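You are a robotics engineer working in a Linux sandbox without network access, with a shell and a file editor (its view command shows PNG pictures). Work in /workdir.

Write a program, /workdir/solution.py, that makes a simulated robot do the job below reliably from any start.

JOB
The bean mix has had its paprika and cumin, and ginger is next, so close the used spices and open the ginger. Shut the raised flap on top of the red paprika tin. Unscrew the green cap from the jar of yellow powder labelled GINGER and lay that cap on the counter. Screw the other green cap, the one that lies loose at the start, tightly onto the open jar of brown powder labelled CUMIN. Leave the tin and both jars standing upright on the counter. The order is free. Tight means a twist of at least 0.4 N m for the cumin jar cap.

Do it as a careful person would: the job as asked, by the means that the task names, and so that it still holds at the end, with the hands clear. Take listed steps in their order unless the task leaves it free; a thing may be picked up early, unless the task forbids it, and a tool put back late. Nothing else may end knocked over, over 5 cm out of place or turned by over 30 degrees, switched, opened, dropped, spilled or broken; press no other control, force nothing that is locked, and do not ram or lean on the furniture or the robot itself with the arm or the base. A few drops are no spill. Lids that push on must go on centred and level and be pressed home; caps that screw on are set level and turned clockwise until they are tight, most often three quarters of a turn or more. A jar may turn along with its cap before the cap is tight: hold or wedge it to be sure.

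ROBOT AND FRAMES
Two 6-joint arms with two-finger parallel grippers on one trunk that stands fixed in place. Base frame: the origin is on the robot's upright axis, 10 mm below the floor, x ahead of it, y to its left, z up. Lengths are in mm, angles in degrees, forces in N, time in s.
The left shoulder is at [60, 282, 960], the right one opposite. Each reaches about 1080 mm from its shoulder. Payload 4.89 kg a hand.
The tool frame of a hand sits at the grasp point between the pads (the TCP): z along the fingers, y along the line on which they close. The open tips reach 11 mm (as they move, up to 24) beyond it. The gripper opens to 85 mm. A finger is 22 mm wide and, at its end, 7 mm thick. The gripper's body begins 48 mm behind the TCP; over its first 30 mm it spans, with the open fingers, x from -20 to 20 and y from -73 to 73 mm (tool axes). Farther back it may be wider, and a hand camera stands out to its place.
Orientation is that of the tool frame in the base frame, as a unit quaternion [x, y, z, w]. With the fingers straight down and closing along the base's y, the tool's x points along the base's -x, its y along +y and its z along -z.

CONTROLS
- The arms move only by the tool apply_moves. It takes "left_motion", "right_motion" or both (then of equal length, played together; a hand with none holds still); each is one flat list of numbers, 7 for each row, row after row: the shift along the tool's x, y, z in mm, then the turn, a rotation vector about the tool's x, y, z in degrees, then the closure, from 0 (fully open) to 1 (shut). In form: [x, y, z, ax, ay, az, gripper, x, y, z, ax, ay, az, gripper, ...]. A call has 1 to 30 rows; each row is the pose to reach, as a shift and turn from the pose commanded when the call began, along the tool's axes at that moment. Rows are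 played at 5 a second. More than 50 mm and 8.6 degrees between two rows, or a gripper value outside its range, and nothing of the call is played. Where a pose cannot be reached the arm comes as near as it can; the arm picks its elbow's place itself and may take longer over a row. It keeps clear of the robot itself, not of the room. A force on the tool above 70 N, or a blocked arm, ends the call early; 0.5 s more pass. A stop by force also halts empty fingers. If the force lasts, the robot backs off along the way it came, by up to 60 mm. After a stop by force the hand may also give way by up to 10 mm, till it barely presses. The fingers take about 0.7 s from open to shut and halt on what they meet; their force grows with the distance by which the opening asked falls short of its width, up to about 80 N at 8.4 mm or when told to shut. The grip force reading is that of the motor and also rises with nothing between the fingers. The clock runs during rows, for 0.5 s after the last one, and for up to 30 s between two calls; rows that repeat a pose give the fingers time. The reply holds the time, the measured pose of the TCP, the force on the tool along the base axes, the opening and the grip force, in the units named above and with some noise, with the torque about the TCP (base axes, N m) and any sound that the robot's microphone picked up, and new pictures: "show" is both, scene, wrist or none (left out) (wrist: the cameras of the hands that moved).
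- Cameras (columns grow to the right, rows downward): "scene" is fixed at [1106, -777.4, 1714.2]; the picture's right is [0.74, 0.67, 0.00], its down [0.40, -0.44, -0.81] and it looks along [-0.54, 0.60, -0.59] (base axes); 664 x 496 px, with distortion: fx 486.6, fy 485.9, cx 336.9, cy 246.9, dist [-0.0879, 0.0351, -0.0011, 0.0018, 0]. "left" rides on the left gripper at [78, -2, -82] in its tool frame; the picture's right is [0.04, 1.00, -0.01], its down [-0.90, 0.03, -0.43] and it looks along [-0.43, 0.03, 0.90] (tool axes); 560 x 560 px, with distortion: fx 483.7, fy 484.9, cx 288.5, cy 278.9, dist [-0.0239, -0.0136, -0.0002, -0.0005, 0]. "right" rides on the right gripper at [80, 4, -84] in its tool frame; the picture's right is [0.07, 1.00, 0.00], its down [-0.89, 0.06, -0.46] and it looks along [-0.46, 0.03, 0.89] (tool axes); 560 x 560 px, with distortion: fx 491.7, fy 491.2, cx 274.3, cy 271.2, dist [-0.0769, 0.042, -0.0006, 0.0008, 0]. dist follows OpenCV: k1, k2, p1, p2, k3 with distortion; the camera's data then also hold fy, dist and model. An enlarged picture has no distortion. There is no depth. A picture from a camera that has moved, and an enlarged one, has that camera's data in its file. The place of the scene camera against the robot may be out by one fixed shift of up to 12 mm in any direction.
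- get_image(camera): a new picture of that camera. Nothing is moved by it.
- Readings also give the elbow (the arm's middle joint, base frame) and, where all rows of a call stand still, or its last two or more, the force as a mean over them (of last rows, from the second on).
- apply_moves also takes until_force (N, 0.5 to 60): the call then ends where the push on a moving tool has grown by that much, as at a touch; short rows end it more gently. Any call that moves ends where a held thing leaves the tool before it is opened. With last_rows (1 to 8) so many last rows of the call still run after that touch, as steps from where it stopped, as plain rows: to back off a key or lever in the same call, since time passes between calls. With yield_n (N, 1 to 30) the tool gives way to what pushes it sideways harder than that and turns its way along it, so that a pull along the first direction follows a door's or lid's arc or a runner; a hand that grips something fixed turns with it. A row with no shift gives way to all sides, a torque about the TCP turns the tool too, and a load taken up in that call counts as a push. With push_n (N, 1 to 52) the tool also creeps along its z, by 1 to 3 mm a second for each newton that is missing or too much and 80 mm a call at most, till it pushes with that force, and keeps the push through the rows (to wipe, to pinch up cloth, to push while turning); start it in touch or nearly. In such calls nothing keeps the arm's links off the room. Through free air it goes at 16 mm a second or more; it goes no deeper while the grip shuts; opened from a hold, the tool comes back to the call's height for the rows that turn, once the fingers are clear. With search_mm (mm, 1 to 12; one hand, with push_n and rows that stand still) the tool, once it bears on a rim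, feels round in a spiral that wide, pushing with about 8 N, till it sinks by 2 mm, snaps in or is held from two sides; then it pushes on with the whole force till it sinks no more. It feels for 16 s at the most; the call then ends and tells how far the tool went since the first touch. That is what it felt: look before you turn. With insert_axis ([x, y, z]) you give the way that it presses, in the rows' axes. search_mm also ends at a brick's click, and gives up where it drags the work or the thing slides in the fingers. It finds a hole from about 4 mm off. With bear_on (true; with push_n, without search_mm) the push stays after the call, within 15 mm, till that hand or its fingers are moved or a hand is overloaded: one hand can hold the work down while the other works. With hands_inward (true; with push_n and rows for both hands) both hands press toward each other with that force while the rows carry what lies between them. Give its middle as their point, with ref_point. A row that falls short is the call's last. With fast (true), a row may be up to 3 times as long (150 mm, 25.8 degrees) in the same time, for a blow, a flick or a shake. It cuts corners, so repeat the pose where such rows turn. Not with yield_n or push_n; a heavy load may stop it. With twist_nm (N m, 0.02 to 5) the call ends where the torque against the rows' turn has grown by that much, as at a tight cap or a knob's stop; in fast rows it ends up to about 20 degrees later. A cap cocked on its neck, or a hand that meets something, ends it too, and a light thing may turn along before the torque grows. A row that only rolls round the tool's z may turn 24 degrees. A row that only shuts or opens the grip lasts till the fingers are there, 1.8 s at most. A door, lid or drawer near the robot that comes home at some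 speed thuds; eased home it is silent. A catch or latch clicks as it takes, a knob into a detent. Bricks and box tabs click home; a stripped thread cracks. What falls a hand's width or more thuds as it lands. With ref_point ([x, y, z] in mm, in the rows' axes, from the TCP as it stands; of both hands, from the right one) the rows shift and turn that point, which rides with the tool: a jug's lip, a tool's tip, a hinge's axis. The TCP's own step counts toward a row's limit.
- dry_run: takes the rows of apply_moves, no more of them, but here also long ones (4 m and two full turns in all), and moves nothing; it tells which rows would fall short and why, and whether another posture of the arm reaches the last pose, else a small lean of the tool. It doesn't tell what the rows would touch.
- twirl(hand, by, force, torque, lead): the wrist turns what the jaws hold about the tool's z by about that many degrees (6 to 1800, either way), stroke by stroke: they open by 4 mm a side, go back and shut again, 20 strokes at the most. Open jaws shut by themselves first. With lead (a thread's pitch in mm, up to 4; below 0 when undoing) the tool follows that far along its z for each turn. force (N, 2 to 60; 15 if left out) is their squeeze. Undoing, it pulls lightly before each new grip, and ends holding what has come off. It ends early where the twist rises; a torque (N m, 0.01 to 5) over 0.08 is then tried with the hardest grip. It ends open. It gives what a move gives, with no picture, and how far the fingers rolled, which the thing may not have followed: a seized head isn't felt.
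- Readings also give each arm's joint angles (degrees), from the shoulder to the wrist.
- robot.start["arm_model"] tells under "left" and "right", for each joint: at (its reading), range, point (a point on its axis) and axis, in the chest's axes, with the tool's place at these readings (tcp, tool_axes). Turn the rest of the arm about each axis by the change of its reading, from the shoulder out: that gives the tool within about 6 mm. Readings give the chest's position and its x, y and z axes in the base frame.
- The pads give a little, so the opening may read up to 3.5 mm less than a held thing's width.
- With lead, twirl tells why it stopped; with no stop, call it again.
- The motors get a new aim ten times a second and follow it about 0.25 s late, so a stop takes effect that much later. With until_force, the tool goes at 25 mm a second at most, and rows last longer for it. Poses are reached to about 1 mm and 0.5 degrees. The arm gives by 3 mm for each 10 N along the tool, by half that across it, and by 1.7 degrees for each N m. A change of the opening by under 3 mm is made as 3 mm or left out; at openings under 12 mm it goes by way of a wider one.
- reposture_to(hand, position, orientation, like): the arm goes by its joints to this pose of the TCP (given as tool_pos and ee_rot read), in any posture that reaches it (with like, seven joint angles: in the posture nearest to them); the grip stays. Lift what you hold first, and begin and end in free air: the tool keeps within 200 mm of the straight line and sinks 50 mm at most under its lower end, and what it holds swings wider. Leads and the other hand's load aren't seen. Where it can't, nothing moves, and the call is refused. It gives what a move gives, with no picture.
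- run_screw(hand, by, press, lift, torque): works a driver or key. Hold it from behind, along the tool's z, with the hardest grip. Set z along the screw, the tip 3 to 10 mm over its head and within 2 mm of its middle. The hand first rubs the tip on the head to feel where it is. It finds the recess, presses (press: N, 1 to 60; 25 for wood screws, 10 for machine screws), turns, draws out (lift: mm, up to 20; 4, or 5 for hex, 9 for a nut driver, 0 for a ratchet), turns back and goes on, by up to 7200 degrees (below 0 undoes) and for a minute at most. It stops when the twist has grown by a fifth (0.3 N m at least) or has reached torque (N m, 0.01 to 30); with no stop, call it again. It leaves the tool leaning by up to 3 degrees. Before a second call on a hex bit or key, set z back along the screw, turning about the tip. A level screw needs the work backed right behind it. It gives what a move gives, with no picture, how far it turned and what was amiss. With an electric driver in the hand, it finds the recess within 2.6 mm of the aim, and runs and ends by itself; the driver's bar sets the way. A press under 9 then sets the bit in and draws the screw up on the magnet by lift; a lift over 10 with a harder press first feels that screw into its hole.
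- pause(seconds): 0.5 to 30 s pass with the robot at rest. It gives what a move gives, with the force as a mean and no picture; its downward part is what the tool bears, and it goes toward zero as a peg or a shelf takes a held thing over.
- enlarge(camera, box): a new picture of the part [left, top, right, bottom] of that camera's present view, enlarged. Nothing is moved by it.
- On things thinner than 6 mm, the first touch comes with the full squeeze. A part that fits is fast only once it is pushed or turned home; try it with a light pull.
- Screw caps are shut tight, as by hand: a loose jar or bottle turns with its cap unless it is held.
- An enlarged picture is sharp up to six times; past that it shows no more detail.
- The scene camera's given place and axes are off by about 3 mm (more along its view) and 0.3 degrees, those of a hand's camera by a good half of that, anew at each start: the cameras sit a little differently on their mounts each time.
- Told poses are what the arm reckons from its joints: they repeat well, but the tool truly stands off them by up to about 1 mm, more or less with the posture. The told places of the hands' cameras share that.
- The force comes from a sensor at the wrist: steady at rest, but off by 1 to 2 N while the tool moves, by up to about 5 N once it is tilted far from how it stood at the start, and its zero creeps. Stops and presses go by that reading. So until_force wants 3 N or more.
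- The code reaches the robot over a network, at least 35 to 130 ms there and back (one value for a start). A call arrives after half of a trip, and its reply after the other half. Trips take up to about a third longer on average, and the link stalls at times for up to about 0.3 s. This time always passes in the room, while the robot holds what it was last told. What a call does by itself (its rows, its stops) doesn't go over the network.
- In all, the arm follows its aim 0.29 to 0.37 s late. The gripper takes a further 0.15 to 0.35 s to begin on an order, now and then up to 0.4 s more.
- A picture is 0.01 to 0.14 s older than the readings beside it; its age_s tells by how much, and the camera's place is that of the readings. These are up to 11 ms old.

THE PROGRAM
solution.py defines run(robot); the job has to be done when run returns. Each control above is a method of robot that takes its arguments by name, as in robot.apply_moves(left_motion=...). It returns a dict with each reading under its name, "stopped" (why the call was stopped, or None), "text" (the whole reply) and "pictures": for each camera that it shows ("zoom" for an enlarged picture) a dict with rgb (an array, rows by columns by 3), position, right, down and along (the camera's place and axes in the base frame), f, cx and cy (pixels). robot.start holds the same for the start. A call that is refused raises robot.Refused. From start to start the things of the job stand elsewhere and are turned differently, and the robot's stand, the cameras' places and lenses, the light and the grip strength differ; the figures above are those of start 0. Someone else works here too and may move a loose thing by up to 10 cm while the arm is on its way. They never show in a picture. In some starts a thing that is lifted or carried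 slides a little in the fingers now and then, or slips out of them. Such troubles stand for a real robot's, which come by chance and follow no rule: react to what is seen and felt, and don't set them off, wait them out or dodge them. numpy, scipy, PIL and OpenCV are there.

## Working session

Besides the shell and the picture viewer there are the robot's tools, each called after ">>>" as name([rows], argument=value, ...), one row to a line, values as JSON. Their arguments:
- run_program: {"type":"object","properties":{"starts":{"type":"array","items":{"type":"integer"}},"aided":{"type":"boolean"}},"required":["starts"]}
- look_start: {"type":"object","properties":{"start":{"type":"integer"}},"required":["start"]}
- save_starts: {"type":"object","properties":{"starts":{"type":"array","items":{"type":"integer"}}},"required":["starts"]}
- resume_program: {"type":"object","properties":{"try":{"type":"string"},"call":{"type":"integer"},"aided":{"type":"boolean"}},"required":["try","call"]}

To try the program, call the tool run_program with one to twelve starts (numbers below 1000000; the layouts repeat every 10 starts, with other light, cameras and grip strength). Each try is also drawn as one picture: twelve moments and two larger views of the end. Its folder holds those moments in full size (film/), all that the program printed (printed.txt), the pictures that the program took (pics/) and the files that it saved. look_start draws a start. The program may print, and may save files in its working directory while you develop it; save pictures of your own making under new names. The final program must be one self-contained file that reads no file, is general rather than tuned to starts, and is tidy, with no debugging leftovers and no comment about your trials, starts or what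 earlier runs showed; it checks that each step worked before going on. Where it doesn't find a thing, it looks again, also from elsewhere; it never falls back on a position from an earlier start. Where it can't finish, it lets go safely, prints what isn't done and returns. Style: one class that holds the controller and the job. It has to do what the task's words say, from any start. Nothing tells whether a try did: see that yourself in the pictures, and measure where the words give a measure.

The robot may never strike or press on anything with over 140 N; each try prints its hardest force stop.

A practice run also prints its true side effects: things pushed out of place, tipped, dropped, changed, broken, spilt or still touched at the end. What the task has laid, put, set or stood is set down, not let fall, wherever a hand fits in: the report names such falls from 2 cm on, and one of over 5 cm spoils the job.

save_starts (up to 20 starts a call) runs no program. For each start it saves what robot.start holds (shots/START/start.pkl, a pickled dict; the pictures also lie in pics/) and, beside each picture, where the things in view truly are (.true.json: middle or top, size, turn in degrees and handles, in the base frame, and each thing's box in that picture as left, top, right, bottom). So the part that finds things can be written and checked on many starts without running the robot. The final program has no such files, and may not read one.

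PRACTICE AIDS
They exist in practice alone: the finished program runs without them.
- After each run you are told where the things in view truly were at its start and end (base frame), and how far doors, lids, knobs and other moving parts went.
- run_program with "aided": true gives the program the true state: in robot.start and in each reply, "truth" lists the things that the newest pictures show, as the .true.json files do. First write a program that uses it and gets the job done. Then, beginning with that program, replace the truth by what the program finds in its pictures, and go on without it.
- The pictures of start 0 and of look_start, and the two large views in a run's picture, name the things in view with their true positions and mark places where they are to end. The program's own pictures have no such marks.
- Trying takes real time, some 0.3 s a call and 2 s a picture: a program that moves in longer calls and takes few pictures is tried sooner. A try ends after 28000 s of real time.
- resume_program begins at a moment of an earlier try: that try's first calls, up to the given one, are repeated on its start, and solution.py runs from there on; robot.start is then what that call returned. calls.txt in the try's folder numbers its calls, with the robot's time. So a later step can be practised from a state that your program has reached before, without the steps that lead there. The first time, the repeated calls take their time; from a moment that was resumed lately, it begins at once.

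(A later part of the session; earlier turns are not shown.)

```bash
cd /workdir && cat src/d_plan.py src/e_job.py
```

```text
    # ------------------------------------------------------------------------------ planning

    def bulk(self, name):
        """Top and radius of an upright cylinder that holds a thing."""
        thing = self.things[name]
        if name == "tin":
            return thing["top"] + (33 if thing["open"] else 10) * UP, 36 * thing["scale"]
        return thing["top"], JAR_RADIUS * thing["scale"]

    def distance(self, points, ignore=None):
        """How far points are from all that stands on the counter, one thing of the job left out."""
        cells = (points - [MAP_X[0], MAP_Y[0], self.counter + MAP_H[0]]) / [CELL, CELL, LAYER]
        gaps = ndimage.map_coordinates(self.gaps, np.moveaxis(cells, -1, 0), order=1, mode="nearest")
        for name in self.things.keys() - {ignore}:
            top, radius = self.bulk(name)
            beside, above = np.maximum(span(points - top) - radius, 0), np.maximum(points[..., 2] - top[2], 0)
            gaps = np.minimum(gaps, np.hypot(beside, above))
        return gaps

    def room(self, hand, joints, opening, ignore=None):
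        """How much room an arm has at each set of joint angles; none where they are out of reach."""
        sets = joints.reshape(-1, 6)
        reached, room = np.flatnonzero(np.isfinite(sets).all(-1)), np.full(len(sets), -np.inf)
        for batch in np.array_split(reached, len(reached) // 2000 + 1):
            centres, radii = arm_balls(hand, sets[batch], opening, self.lifted.get(hand) == "cap")
            room[batch] = (self.gaps_of(hand, centres, radii, ignore) - radii).min(-1)
        return room.reshape(joints.shape[:-1])

    def gaps_of(self, hand, centres, radii, ignore):
        """How far the centres of an arm's balls are from the things, the furniture and the other arm at its work."""
        height, inland = centres[..., 2] - self.counter, self.inland(centres)
        counter = np.maximum(height + 3 * (height - radii) + 20, -inland - 40)  # its top is known well: less will do
        cupboards = np.maximum(220 - inland, 470 - height)
        gaps = np.min([self.distance(centres, ignore), counter, cupboards], axis=0)
        other = OTHER[hand]
        if other in self.way_out:
            for centre, radius in zip(*arm_balls(other, self.joints(other), self.width(other))):
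                gaps = np.minimum(gaps, np.linalg.norm(centres - centre, axis=-1) - radius)
        return gaps

    def route(self, hand, goal):
        """Joint angles to pass on a short way to the goal that keeps well off everything."""
        def asides(joints):
            place, axes, _ = arm_at(hand, joints)
            back = unit((ARM_FOOT * MIRROR[hand] - place) * LEVEL)
            offsets = combinations((0, 40, 120, 260), (0, 50, 100, 160, 240))[1:] @ [back, UP]
            found = joints_for(hand, place + offsets, axes, np.sign(joints[4]))
            return [joints, *found[np.isfinite(found[:, 0])]]

        start, best = self.joints(hand), (-np.inf, None)
        routes = [[first, second, goal] for first in asides(start) for second in asides(goal)]
        paths = [spaced(hand, [start, *route], 8.0) for route in routes]
        for route, path in sorted(zip(routes, paths), key=lambda pair: len(pair[1])):
            room = self.room(hand, path, self.width(hand))
            growth = 1.5 * np.arange(len(path))
            spare = (room - np.minimum(30, np.minimum(room[0] + growth, room[-1] + growth[::-1]))).min()
            if spare > -2:
                return route
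            if spare > best[0] and room.min() >= min(LEAST_ROOM, room[0] - 1, room[-1] - 1):
                best = spare, route
        if best[1] is None:
            raise RuntimeError("there is no free way for the arm")
        return best[1]

    def cost_of(self, hand, places, axes, opening, ignore=None):
        """The toll of each of several rows of poses."""
        return toll(self.room(hand, joints_for(hand, places, axes), opening, ignore).min(-1))

    def grip_costs(self, name, hand, grip, feet):
        """For a jar at each of the feet and each azimuth: the costs to take or leave it, carry it past and hold it."""
        entering, passing, crowding = [], [], []
        free = self.distance(feet + 4 * UP, name) - JAR_RADIUS
        for azimuth in GRIP_AZIMUTHS:
            place, axes = jar_grip_pose(feet, azimuth, grip)
            joints = [joints_for(hand, place - d * axes[:, 2], axes, grip[2]) for d in np.linspace(0, JAR_STANDOFF, 4)]
            entering.append(toll(self.room(hand, np.array(joints), JAR_OPENING, name).min(0)))
            raised = joints_for(hand, place + CARRY_HEIGHT * UP, axes, grip[2])
            passing.append(toll(np.minimum(free, self.room(hand, raised, 2 * JAR_RADIUS, name))) / 4)
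            crowding.append(toll(span(arm_at(hand, joints[0])[2] - feet[..., None, :]).min(-1) - SPIN_ROOM))
        overhang = 80 * ramp(self.inland(feet), JAR_RADIUS + 12, 10)
        return np.dstack(entering), np.dstack(passing) + overhang[..., None], np.dstack(entering) + np.dstack(crowding)

    def station_costs(self, name, hand, feet):
        """What it costs a hand to turn the cap of a jar at each of the feet."""
        upright = tool_axes(0.0, 90.0, 180.0)
        joints = np.array([joints_for(hand, feet + (JAR_HEIGHT + h) * UP, upright) for h in (10, JAR_HOVER + 4)])
        spun = np.array([joints * [1, 1, 1, 1, 1, 0] + [0, 0, 0, 0, 0, roll] for roll in range(0, 360, 30)])
        cost = toll(self.room(hand, spun, CAP_OPENING, name).min((0, 1)))
        cost += 60 * ramp(np.nan_to_num(joints[1, ..., 2]), 30, 15) + 60 * ramp(self.inland(feet), 50, 30)
        if name == "cumin" and "cap" in self.things:
            cost += 400 * ramp(span(feet - self.things["cap"]["top"]), 110, 60)
        return cost

    def plan_hold(self, name, holders):
        """How to get a jar held where the other hand can turn its cap, or else nearer to that.

        Gives the hand, its grip, the jar's feet and the hand's azimuths on the way, and whether that ends it.
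        """
        foot = self.things[name]["top"] * LEVEL + self.counter * UP
        feet = foot + np.stack(np.meshgrid(np.arange(-260.0, 81, 10), np.arange(-400.0, 401, 10), 0, indexing="ij"), -1)[:, :, 0]
        here = span(feet - foot) == 0
        moved = np.where(here, 0, np.where(self.inland(feet) > JAR_RADIUS + 8, 150, np.inf))
        stations = {hand: self.station_costs(name, OTHER[hand], feet) + moved for hand in holders}
        costs = {(hand, SIDE_GRIP): self.grip_costs(name, hand, SIDE_GRIP, feet) for hand in holders}

        def plan(hand, grip, ending, final):
            entering, passing, holding = costs.get((hand, grip)) or self.grip_costs(name, hand, grip, feet)
            cost, path = cheapest_path(np.where(here[..., None], entering, np.inf), passing,
                                       (holding if final else entering) + ending[..., None])
            return cost, hand, grip, feet[path[:, 0], path[:, 1]], GRIP_AZIMUTHS[path[:, 2]], final

        plans = [plan(hand, SIDE_GRIP, stations[hand], True) for hand in holders]
        if min(p[0] for p in plans) > 900:
            ready = np.min([stations[hand] + 2 * costs[hand, SIDE_GRIP][2].min(-1) for hand in holders], axis=0)
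            plans += [plan(hand, grip, np.where(here, np.inf, ready + extra), False)
                      for hand in HANDS for grip, extra in ((SIDE_GRIP, 500), (STEEP_GRIP, 700))]
        best = min(plans, key=lambda p: p[0])
        if np.isinf(best[0]):
            raise RuntimeError(f"no hand has room to hold the {name}")
        return best[1:]

    def plan_pick(self, hand, pitches):
        """Cost, place and axes of the best grip of a hand on the loose cap."""
        top = self.things["cap"]["top"]
        azimuth, pitch = combinations(np.arange(0.0, 360, 10), pitches).T
        axes = tool_axes(azimuth, pitch)
        places = top * LEVEL + (self.counter + 3 + lowest_tip(axes, 2 * JAR_RADIUS))[:, None] * UP
        ways = places[:, None] + np.linspace(0, CAP_STANDOFF, 4)[:, None] * UP
        costs = self.cost_of(hand, ways, axes[:, None], CAP_OPENING, "cap") + 2 * (90 - pitch)
        costs += np.abs(np.nan_to_num(joints_for(hand, places, axes)[:, 5])) / 10
        return costs.min(), places[costs.argmin()], axes[costs.argmin()]

    def plan_lay(self, hand):
        """Place and axes at which the hand lays a cap on a free spot nearby."""
        place, axes = self.pose(hand)
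        spots = combinations(place[0] + np.arange(-250, 151, 16), place[1] + np.arange(-320, 321, 16), [self.counter])
        handy = [joints_for(h, spots + 100 * UP, tool_axes(0.0, 90.0, 180.0))[:, 0] for h in HANDS]
        spots = spots[(self.inland(spots) > JAR_RADIUS + 10) & np.isfinite(handy).any(0)]
        turned = Rotation.from_rotvec(np.outer(np.arange(-160, 180, 20), UP), degrees=True).as_matrix() @ axes
        places = spots + (3 + lowest_tip(axes, 2 * JAR_RADIUS)) * UP
        ways = places[:, None, None] + np.linspace(0, CAP_STANDOFF, 3)[:, None] * UP
        costs = self.cost_of(hand, ways, turned[:, None], CAP_OPENING) + np.abs(np.arange(-160, 180, 20)) / 10
        costs += (toll(self.distance(spots + 4 * UP) - JAR_RADIUS - 10) + span(spots - place) / 4
                  + 60 * ramp(self.inland(spots), 70, 30))[:, None]
        if not np.isfinite(costs).any():
            raise RuntimeError("there is no free spot for the cap")
        spot, turn = np.unravel_index(costs.argmin(), costs.shape)
        return places[spot], turned[turn]

    def best_at_tin(self, places, axes, opening, awkward):
        """The hand and the number of the best of several rows of poses at the tin, with the way in and out."""
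        ends = places[:, [0, -1]] - FLAP_STANDOFF * axes[:, [0, -1]][..., 2]
        ways = np.hstack([places, ends]), np.hstack([axes, axes[:, [0, -1]]])
        costs = np.array([self.cost_of(hand, *ways, opening, "tin") + awkward for hand in HANDS])
        if np.isinf(costs.min()):
            raise RuntimeError("no hand has room at the flap")
        hand, best = np.unravel_index(costs.argmin(), costs.shape)
        return HANDS[hand], best

    def plan_fold(self):
        """Hand, opening, places and axes to pinch the flap, by its faces or its sides, and turn it; and its last angle."""
        tin = self.things["tin"]
        across, pitch, roll, last = combinations((90, 0), range(35, 146, 5), (0, 180), FLAP_LEANING - np.array([0, 6, 12])).T
        angles = np.linspace(tin["angle"], last, 12, axis=1)
        axes = swung(tin, angles) @ tool_axes(tin["yaw"] + across, pitch, roll)[:, None]
        places = on_flap(tin, angles, FLAP_LENGTH - 6) - (tip_length(0) - 7) * axes[..., 2]
        hand, best = self.best_at_tin(places, axes, 46, np.abs(pitch - 90) - across + 3 * last - 20 * axes[:, 0, 2, 0])
        return hand, 24 if across[best] else 46, places[best], axes[best], last[best]

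    def plan_press(self):
        """Hand, places and axes to lead the leaning flap down by its edge; the last place is on the shut flap's back."""
        tin = self.things["tin"]
        rake, pitch, roll = combinations(range(-35, 36, 5), range(40, 141, 5), (0, 180)).T
        turns = swung(tin, 90 + rake)
        axes, onward = turns @ tool_axes(tin["yaw"] + 90, pitch, roll), turns @ heading(tin["yaw"])
        lowest = tip_length(0) * axes[..., 2] - 11 * axes[..., 0] * np.sign(axes[:, 2:, 0].round(3))
        arc = on_flap(tin, np.linspace(tin["angle"], 18, 12)) - (lowest + 3 * onward)[:, None]
        back = on_flap(tin, 0.0, 17) - lowest - 7 * onward * np.where(rake > 0, -1, 1)[:, None]
        places = np.hstack([arc, back[:, None]])
        axes = np.repeat(axes[:, None], places.shape[1], axis=1)
        hand, best = self.best_at_tin(places, axes, 0, 7 * np.abs(rake) + np.abs(pitch - 90) - 20 * axes[:, 0, 2, 0])
        return hand, places[best], axes[best]

    # ------------------------------------------------------------------------------ handling

    def withdraw(self, hand):
        """Set down what a hand bears, let go, back off and go to rest."""
        if hand in self.lifted and self.grips(hand):
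            if self.lifted[hand] == "cap":
                self.lay_cap(hand, *self.plan_lay(hand))
            else:
                self.touch_down(hand, 2 * CARRY_HEIGHT)
        self.lifted.pop(hand, None)
        if self.closure[hand] == 1 and self.width(hand) > 0.5:
            self.jaws(hand, self.width(hand) + 16)
        self.back_off(hand)
        self.travel(hand, REST[1])
        self.jaws(hand, 85)

    def back_off(self, hand):
        if hand in self.way_out:
            place, axes = self.pose(hand)
            self.glide(hand, place - self.way_out.pop(hand) * axes[:, 2])

    def hold_jar(self, name, holders):
        """Get a jar held by one of the holders; gives that hand, or None if the jar was only moved for that."""
        hand, grip, feet, azimuths, final = self.plan_hold(name, holders)
        places, axes = jar_grip_pose(feet, azimuths, grip)
        self.jaws(hand, JAR_OPENING)
        self.travel(hand, joints_for(hand, places[0] - JAR_STANDOFF * axes[0, :, 2], axes[0], grip[2]))
        self.confirm(name, [self.look(hand)])
        self.reach_in(hand, places[0], axes[0])
        self.grasp(hand)
        if len(places) > 1:
            self.lifted[hand] = name
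            places = places + CARRY_HEIGHT * UP
            if (self.glide(hand, places[0], step=3.0) or self.follow({hand: (places, axes)})
                    or not self.touch_down(hand, 2 * CARRY_HEIGHT) or not self.grips(hand)):
                raise RuntimeError(f"the {name} was not brought to its place")
            del self.lifted[hand]
            self.things[name]["top"] = self.things[name]["top"] + feet[-1] - feet[0]
            if not final:
                return None
            self.jaws(hand, 2 * JAR_RADIUS + 12)
            self.glide(hand, places[-1] - CARRY_HEIGHT * UP, axes[-1])
            self.grasp(hand)
        self.confirm(name, [self.look(hand)])
        return hand

    def hover(self, hand, name):
        """Bring a hand upright over a held jar, rolled so that it has room; gives its place and axes."""
        thing = self.things[name]
        place = thing["top"] + (JAR_HOVER - CAP_TIGHT * (thing["lid"] == "cap")) * UP
        joints = joints_for(hand, place, tool_axes(np.arange(0.0, 360, 15), 90.0))
        costs = np.abs(joints[:, 5] - self.joints(hand)[5]) / 20 - np.minimum(self.room(hand, joints, self.width(hand), name), 30)
        if np.isnan(costs).all():
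            raise RuntimeError(f"the {name} is out of reach")
        self.travel(hand, joints[np.nanargmin(costs)])

    def sight(self, hand, name):
        """Centre a hand over a held jar; in views from three rolls the camera's own errors cancel."""
        self.jaws(hand, CAP_OPENING)
        self.hover(hand, name)
        views = []
        for spin in np.array([120, 0, -120]) * (1 if self.spin(hand) > 0 else -1):
            self.roll(hand, spin - self.spin(hand))
            views.append(self.look(hand))
        self.things[name]["top"][:2] = self.confirm(name, views)[:2]

    def upright(self, hand):
        """The exactly upright axes nearest to those of a hand."""
        return tool_axes(azimuth_of(self.pose(hand)[1][:, 0]), 90.0)

    def pick_cap(self, hand, pitches):
        """Take the loose cap off the counter; gives the TCP's height over its lower rim."""
        cost, place, axes = self.plan_pick(hand, pitches)
        if np.isinf(cost):
            raise RuntimeError("there is no room to take the cap")
        self.jaws(hand, CAP_OPENING)
        self.travel(hand, joints_for(hand, place + CAP_STANDOFF * UP, axes))
        place[:2] = self.confirm("cap", [self.look(hand)])[:2]
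        self.reach_in(hand, place, axes)
        if not self.touch_down(hand, 14):
            raise RuntimeError("the counter was not felt beside the cap")
        place[2] = self.pose(hand)[0][2] + 3.5 + lowest_tip(axes, 2 * JAR_RADIUS) - lowest_tip(axes, CAP_OPENING)
        self.glide(hand, place, axes)
        self.grasp(hand)
        self.lifted[hand] = "cap"
        del self.things["cap"]
        height = self.pose(hand)[0][2] - self.counter
        self.back_off(hand)
        return height

    def lay_cap(self, hand, place, axes):
        self.back_off(hand)
        self.travel(hand, joints_for(hand, place + CAP_STANDOFF * UP, axes))
        self.way_out[hand] = CAP_STANDOFF
        if not self.glide(hand, place + 8 * UP, axes, step=5.0, until_force=6) and not self.touch_down(hand, 20):
            raise RuntimeError("the counter was not felt under the cap")
        del self.lifted[hand]
        self.jaws(hand, CAP_OPENING)

    def regrip(self, hand, name, spin):
        """Let go of a jar's cap, roll to that spin and take it again."""
        self.jaws(hand, 2 * JAR_RADIUS + 11)
        self.roll(hand, spin - self.spin(hand))
        self.glide(hand, np.append(self.things[name]["top"][:2], self.pose(hand)[0][2]), self.upright(hand))
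        self.grasp(hand)

    def unscrew(self, hand, name):
        """Unscrew the cap of a held jar and lift it off; gives the TCP's height over its lower rim."""
        jar = self.things[name]
        over_top = tip_length(2 * JAR_RADIUS) - 11
        self.reach_in(hand, jar["top"] + over_top * UP, self.upright(hand))
        for stroke in range(5):
            self.regrip(hand, name, 160)
            self.roll(hand, -30, step=4.0, lead=THREAD_PITCH)
            self.roll(hand, -290, step=15.0, lead=THREAD_PITCH)
            place = self.pose(hand)[0]
            if stroke and not self.glide(hand, place + 14 * UP, step=1.5, until_force=10):
                break
            self.glide(hand, place)
        else:
            raise RuntimeError(f"the cap of the {name} does not come off")
        self.lifted[hand] = "cap"
        self.way_out[hand] = 6.0
        jar.update(lid="sifter", top=jar["top"] - CAP_TIGHT * UP)
        if not self.grips(hand):
            raise RuntimeError("the cap slipped out")
        return over_top + CAP_HEIGHT

    def seat_cap(self, hand, name, height):
        """Set the held cap level on the thread of a held jar."""
        jar = self.things[name]
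        seat = jar["top"] + (height - CAP_HEIGHT + CAP_SEATED) * UP
        self.glide(hand, seat + 16 * UP, self.upright(hand), step=3.0)
        self.way_out[hand] = 22.0
        if self.touch_down(hand, 22) and self.pose(hand)[0][2] > seat[2] + 3:
            self.play({hand: np.zeros((2, 6))}, push_n=10, search_mm=4)
        if not self.grips(hand) or abs(self.pose(hand)[0][2] - seat[2]) > 4:
            raise RuntimeError("the cap did not go onto the neck")
        del self.lifted[hand]
        jar.update(lid="cap", top=jar["top"] + CAP_TIGHT * UP)

    def tighten(self, hand, name):
        """Turn the seated cap clockwise until the wrist feels that it is tight."""
        for stroke in range(3):
            self.regrip(hand, name, -165)
            idle = self.now[hand + "_torque"][2]
            if stroke == 0 and self.roll(hand, 220, step=10.0, lead=THREAD_PITCH, twist_nm=0.3):
                break
            if self.roll(hand, 140 - self.spin(hand), step=3.0, lead=THREAD_PITCH, twist_nm=0.3):
                break
        for _ in range(30):
            self.play({hand: np.tile([0, 0, 0, 0, 0, 0.8], (3, 1))})
            if abs(self.now[hand + "_torque"][2] - idle) >= TIGHT:
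                return
        raise RuntimeError("the cap did not get tight")

    def fold_flap(self):
        """Pinch the upright flap and turn it about its hinge; a push would only slide the light tin away."""
        hand, opening, places, axes, angle = self.plan_fold()
        self.jaws(hand, opening)
        self.travel(hand, joints_for(hand, places[0] - FLAP_STANDOFF * axes[0, :, 2], axes[0]))
        places = places + (self.confirm("tin", [self.look(hand)]) - self.things["tin"]["top"]) / 2
        self.reach_in(hand, places[0], axes[0])
        self.jaws(hand, 0)
        if self.follow({hand: (places, axes)}, until_force=20):
            raise RuntimeError("the flap did not turn")
        self.things["tin"]["angle"] = angle
        self.jaws(hand, self.width(hand) + 12)
        self.back_off(hand)

    def press_flap(self):
        """Lead the leaning flap down with the fingertips and press it home."""
        hand, places, axes = self.plan_press()
        self.jaws(hand, 0)
        self.travel(hand, joints_for(hand, places[0] - FLAP_STANDOFF * axes[0, :, 2], axes[0]))
        places = places + (self.confirm("tin", [self.look(hand)]) - self.things["tin"]["top"]) * [1, 1, 0.5]
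        self.reach_in(hand, places[0] + 5 * UP, axes[0])
        self.heard = ""
        if self.follow({hand: (places[:-1], axes[:-1])}, until_force=15) and "click" not in self.heard:
            raise RuntimeError("the flap did not go down")
        self.glide(hand, places[-2] + 4 * UP, axes[0])
        for force in (15, 35):
            self.glide(hand, places[-1] + 13 * UP, axes[0])
            if not self.touch_down(hand, 18 + force / 2, force):
                raise RuntimeError("the flap was not felt")
            if "click" in self.heard:
                break

    # ------------------------------------------------------------------------------ the job

    def need(self, name):
        if name not in self.things:
            raise RuntimeError(f"the {name} is not in sight")
        return self.things[name]

    def shut_tin(self):
        self.flap_pressed = False
        if self.need("tin")["angle"] > FLAP_LEANING:
            self.fold_flap()
        self.press_flap()
        self.flap_pressed = True

    def close_cumin(self):
        self.cumin_tight = False
        capped = self.need("cumin")["lid"] == "cap"
        if not capped:
            self.need("cap")
        holders = [OTHER[hand] for hand in HANDS if capped or np.isfinite(self.plan_pick(hand, [90])[0])]
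        if not holders:
            hand = min(HANDS, key=lambda h: self.plan_pick(h, SLANTS)[0])
            self.pick_cap(hand, SLANTS)
            return
        holder = self.hold_jar("cumin", holders)
        if holder is None:
            return
        hand = OTHER[holder]
        self.sight(hand, "cumin")
        height = self.unscrew(hand, "cumin") if capped else self.pick_cap(hand, [90])
        self.hover(hand, "cumin")
        self.seat_cap(hand, "cumin", height)
        self.tighten(hand, "cumin")
        self.withdraw(hand)
        self.confirm("cumin", [self.look(holder)])
        self.cumin_tight = True

    def open_ginger(self):
        if self.need("ginger")["lid"] != "cap":
            self.need("cap")
        holder = self.hold_jar("ginger", HANDS)
        if holder is None:
            return
        hand = OTHER[holder]
        self.sight(hand, "ginger")
        spot = self.plan_lay(hand)
        self.unscrew(hand, "ginger")
        self.lay_cap(hand, *spot)

    def shows(self, name, lid):
        return name in self.things and self.things[name]["lid"] == lid

    def tin_shut(self):
        return self.flap_pressed and self.shows("tin", "tin") and not self.things["tin"]["open"]

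    def undone(self):
        """The parts of the job that the last survey does not show done, with the steps that do them."""
        parts = (("shut the paprika tin", self.shut_tin, self.tin_shut()),
                 ("close the cumin jar", self.close_cumin, self.cumin_tight and self.shows("cumin", "cap")),
                 ("open the ginger jar", self.open_ginger, self.shows("ginger", "sifter") and self.shows("cap", "cap")))
        return {words: step for words, step, done in parts if not done}

    def attempt(self, step, *arguments):
        try:
            step(*arguments)
        except (RuntimeError, self.robot.Refused) as trouble:
            print(f"{step.__name__}: {trouble}")

    def work(self):
        tries = collections.Counter()
        for offset in itertools.cycle(SURVEY_OFFSETS):
            self.attempt(self.survey, offset)
            left = [(words, step) for words, step in self.undone().items() if tries[words] < MOST_TRIES]
            if not left:
                break
            words, step = left[0]
            tries[words] += 1
            self.attempt(step)
            for hand in sorted(HANDS, key=lambda h: -self.joints(h)[4]):
                self.attempt(self.withdraw, hand)
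        print("Not done: " + ", ".join(self.undone()) if self.undone() else "All done.")


def run(robot):
    SpiceJob(robot).work()
```

```bash
cd /workdir && ls runs | tail -40 && cat dev/log.py && cat dev/st.py && cat dev/ed.py && cat dev/lg.sh
```

```text
008_start24
008_start26
008_start27
008_start29
009_start20
009_start24
009_start26
009_start29
010_start30
010_start31
010_start32
010_start33
010_start37
011_start34
011_start35
011_start36
011_start38
011_start39
011_start40
011_start41
011_start42
011_start43
011_start44
011_start47
011_start48
012_start41
013_start41
014_start41
015_start1052
015_start35
015_start36
015_start38
015_start39
015_start40
015_start43
015_start44
015_start45
015_start46
015_start49
015_start7351


# ---- dev logging
import sys as _sys, pickle as _pk, time as _time
np.set_printoptions(precision=1, suppress=True, linewidth=220)
_LOG = open("log.txt", "w"); _SH = []
def _log(*a): print(*a, file=_LOG, flush=True)
def _stack():
    f, n = _sys._getframe(2), []
    while f and f.f_code.co_name not in ("attempt", "work", "run"):
        if not f.f_code.co_name.startswith(("_", "<")): n.append(f.f_code.co_name)
        f = f.f_back
    return "/".join(x for x in n[::-1] if x not in ("play", "follow"))
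_call0, _look0, _fit0, _survey0, _hold0, _att0 = SpiceJob.call, SpiceJob.look, fit_lid, SpiceJob.survey, SpiceJob.plan_hold, SpiceJob.attempt
_N = [0]
def _call(self, control, **kw):
    r = _call0(self, control, **kw); n = self.now; st = _stack(); _N[0] += 1
    ex = [l for l in n["text"].split("\n") if l and not l.startswith(("left_", "right_", "chest", "time_s", "left joints", "right joints"))]
    for h in HANDS:
        if (h + "_motion" in kw or kw.get("hand") == h) and ("survey" not in st or r):
            _log(f"{_N[0]:3d} {n['time_s']:6.1f} {st} {h[0]}", n[h + "_tool_pos"], "F", n[h + "_contact_force"], "Tz", n[h + "_torque"][2], "w", n[h + "_grip_width"], "q6", n[h + "_joint angles"][6], " | ".join(ex)[:260].replace("the force on the tool changed by as much as was asked","FORCE"))
    return r
def _look(self, hand):
    v = _look0(self, hand); _N[0] += 1; v["n"] = _N[0]
    if True:
        _SH.append({**{k: v[k] for k in ("hand", "K", "told", "eye", "axes", "n")}, "tag": _stack(), "pose": self.pose(hand), "width": self.width(hand),
                "other": self.pose(OTHER[hand]), "counter": self.counter, "edge": self.edge, "cast": dict(self.cast), "things": _pk.loads(_pk.dumps(self.things))})
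    return v
def fit_lid(kind, views, pose, spread, *a, **k):
    p, e = _fit0(kind, views, pose, spread, *a, **k)
    _log("      fit", _stack(), kind, [v.get("n") for v in views][:3], "at", p[:4], "shift", (p - pose)[:3], "scale %.3f" % p[4], "ev", [round(float(x), 2) for x in e])
    return p, e
def survey(self, offset):
    t = _time.time(); _survey0(self, offset)
    _log("SURVEY", _N[0], self.now["time_s"], "counter %.1f" % self.counter, "edge %.0f %.3f" % self.edge, {k: v["lid"] for k, v in self.things.items()}, "real %.0f" % (_time.time() - t))
    H = (self.gaps == 0).sum(-1) * LAYER
    _pk.dump(dict(H=H.astype(np.float32), things=self.things, counter=self.counter, edge=self.edge), open("map%03d.pkl" % _N[0], "wb"))
def _hold(self, name, holders):
    t = _time.time(); r = _hold0(self, name, holders)
    _log("PLAN", name, r[0], r[1], r[2][0], r[3][0], "->", r[2][-1], r[3][-1], len(r[3]), r[4], "real %.0f" % (_time.time() - t))
    return r
def print(*a, **k):
    import builtins
    builtins.print(*a, **k)
    if "file" not in k: _log("PRINT", *a)
SpiceJob.call, SpiceJob.look, SpiceJob.survey, SpiceJob.plan_hold = _call, _look, survey, _hold
def run(robot):
    try: SpiceJob(robot).work()
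    finally:
        import resource
        _pk.dump(_SH, open("views.pkl", "wb")); _log("MAXRSS", resource.getrusage(0).ru_maxrss >> 10, "cpu", round(_time.process_time()))
import sys,re
for d in sys.argv[1:]:
    L=[l for l in open(d+'/log.txt')]
    def z(p): return [float(re.search(r'\[[-\d.]+, [-\d.]+, ([-\d.]+)\]',l).group(1)) for l in L if re.search(p+' [lr] ',l)]
    def df(a,b): return [round(x-y,1) for x,y in zip(z(a),z(b))]
    c=z('pick_cap/touch_down')[0]-18.4
    lifts=[(i,l) for i,l in enumerate(L) if re.search('(hold_jar|carry)/touch_down',l)]
    zz=lambda l: float(re.search(r'\[[-\d.]+, [-\d.]+, ([-\d.]+)\]',l).group(1))
    jar=[round(zz(l)-zz([m for m in L[:i] if 'grasp/jaws' in m][-1]),1) for i,l in lifts]
    R=lambda v:[round(x-c,1) for x in v]
    print(d[5:],'jar',jar,'pick',R(z('pick_cap/grasp/jaws')[1::2]),'seat',R(z('seat_cap/touch_down')),R(z('seat_cap')),'tight',R(z('tighten')[-1:]),re.findall(r'Tz ([-\d.]+) w \S+ q6 (\S+)',[l for l in L if re.search('tighten [lr] ',l)][-1]),'unscr',R(z('unscrew/regrip/grasp/jaws')[:1]),'lay',R(z('lay_cap/touch_down')),'cnt',round(float(re.search(r'counter (\S+)',[l for l in L if 'SURVEY' in l][1]).group(1))-c,1))
A,B,C,D,E=('/workdir/src/'+n+'.py' for n in ('a_head','b_ctl','c_see','d_plan','e_job'))
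def sub(f,a,b):
    s=open(f).read(); assert s.count(a)==1,(f,s.count(a),a); open(f,'w').write(s.replace(a,b))
def between(f,a,b,new):
    s=open(f).read(); i=s.index(a); k=s.index(b,i) if b else len(s); open(f,'w').write(s[:i]+new+s[k:])
#!/bin/bash
# lg.sh RUNDIR [regex]
grep -E "${2:-.}" $1/log.txt | grep -v find_things | sed -E 's/stopped in row ([0-9]*) \([a-z ]*\): (the force on the tool changed|FORCE).*commanded pose now lies on the row.s line, as far along as the tool got/FORCE \1/; s/stopped in row ([0-9]*) \([a-z ]*\): the torque grew.*measured one/TWIST \1/; s/(close_cumin|open_ginger|shut_tin)\///; s/, / /g' | cut -c1-${3:-220}
```

```bash
cd /workdir && python dev/st.py runs/015_* 2>&1 | cut -c1-220; awk 'length>120 {print FILENAME": "FNR": "length}' src/*.py; df -h /workdir | tail -1
```

```text
015_start1052 jar [0.2] pick [25.0, 24.9] seat [121.4, 116.3] [111.9] tight [113.4] [('0.64', '-107.5')] unscr [115.7] lay [21.8, 27.9] cnt 0.3
015_start35 jar [0.2, 9.3] pick [24.9] seat [116.3] [] tight [113.6] [('0.85', '-107.4')] unscr [113.6] lay [25.8] cnt -2.0
015_start36 jar [0.4] pick [24.7] seat [125.3] [116.2] tight [113.5] [('0.86', '-107.9')] unscr [113.1] lay [22.2] cnt -0.7
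015_start38 jar [] pick [24.9] seat [126.0] [116.7] tight [113.8] [('0.85', '-107.7')] unscr [114.0] lay [25.6] cnt -1.8
015_start39 jar [8.5] pick [25.4] seat [117.0] [] tight [114.1] [('0.72', '-107.7')] unscr [112.6] lay [24.5] cnt -2.3
015_start40 jar [0.2] pick [25.2] seat [125.8] [116.7] tight [114.0] [('0.87', '-107.7')] unscr [116.8] lay [29.1] cnt 1.4
015_start43 jar [-0.1, 0.2] pick [24.6] seat [125.4] [116.1] tight [113.1] [('0.86', '-107.6')] unscr [115.0] lay [26.9] cnt -0.1
015_start44 jar [-0.2, 0.2] pick [24.9] seat [116.5] [] tight [114.0] [('0.87', '-107.6')] unscr [114.3] lay [26.7] cnt -0.3
015_start45 jar [0.1, 0.1] pick [24.8] seat [125.8] [116.6] tight [113.6] [('0.85', '-107.9')] unscr [114.2] lay [26.0] cnt -1.3
015_start46 jar [0.2] pick [25.9] seat [117.2] [] tight [114.0] [('0.64', '-107.0')] unscr [113.8] lay [26.1] cnt -1.0
015_start49 jar [9.1] pick [24.6] seat [116.1] [] tight [113.5] [('0.69', '-107.1')] unscr [114.0] lay [22.5] cnt -2.9
015_start7351 jar [] pick [24.8] seat [125.1] [116.3] tight [109.0] [('0.85', '-106.5')] unscr [113.3] lay [21.7] cnt -0.8
src/a_head.py: 151: 121
src/a_head.py: 188: 121
src/c_see.py: 19: 121
src/c_see.py: 141: 123
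src/c_see.py: 189: 122
src/c_see.py: 216: 121
src/c_see.py: 231: 123
src/d_plan.py: 101: 129
src/d_plan.py: 162: 123
src/d_plan.py: 164: 125
src/d_plan.py: 172: 121
src/e_job.py: 53: 130
/dev/vda        252G  4.2G   77G   6% /
```

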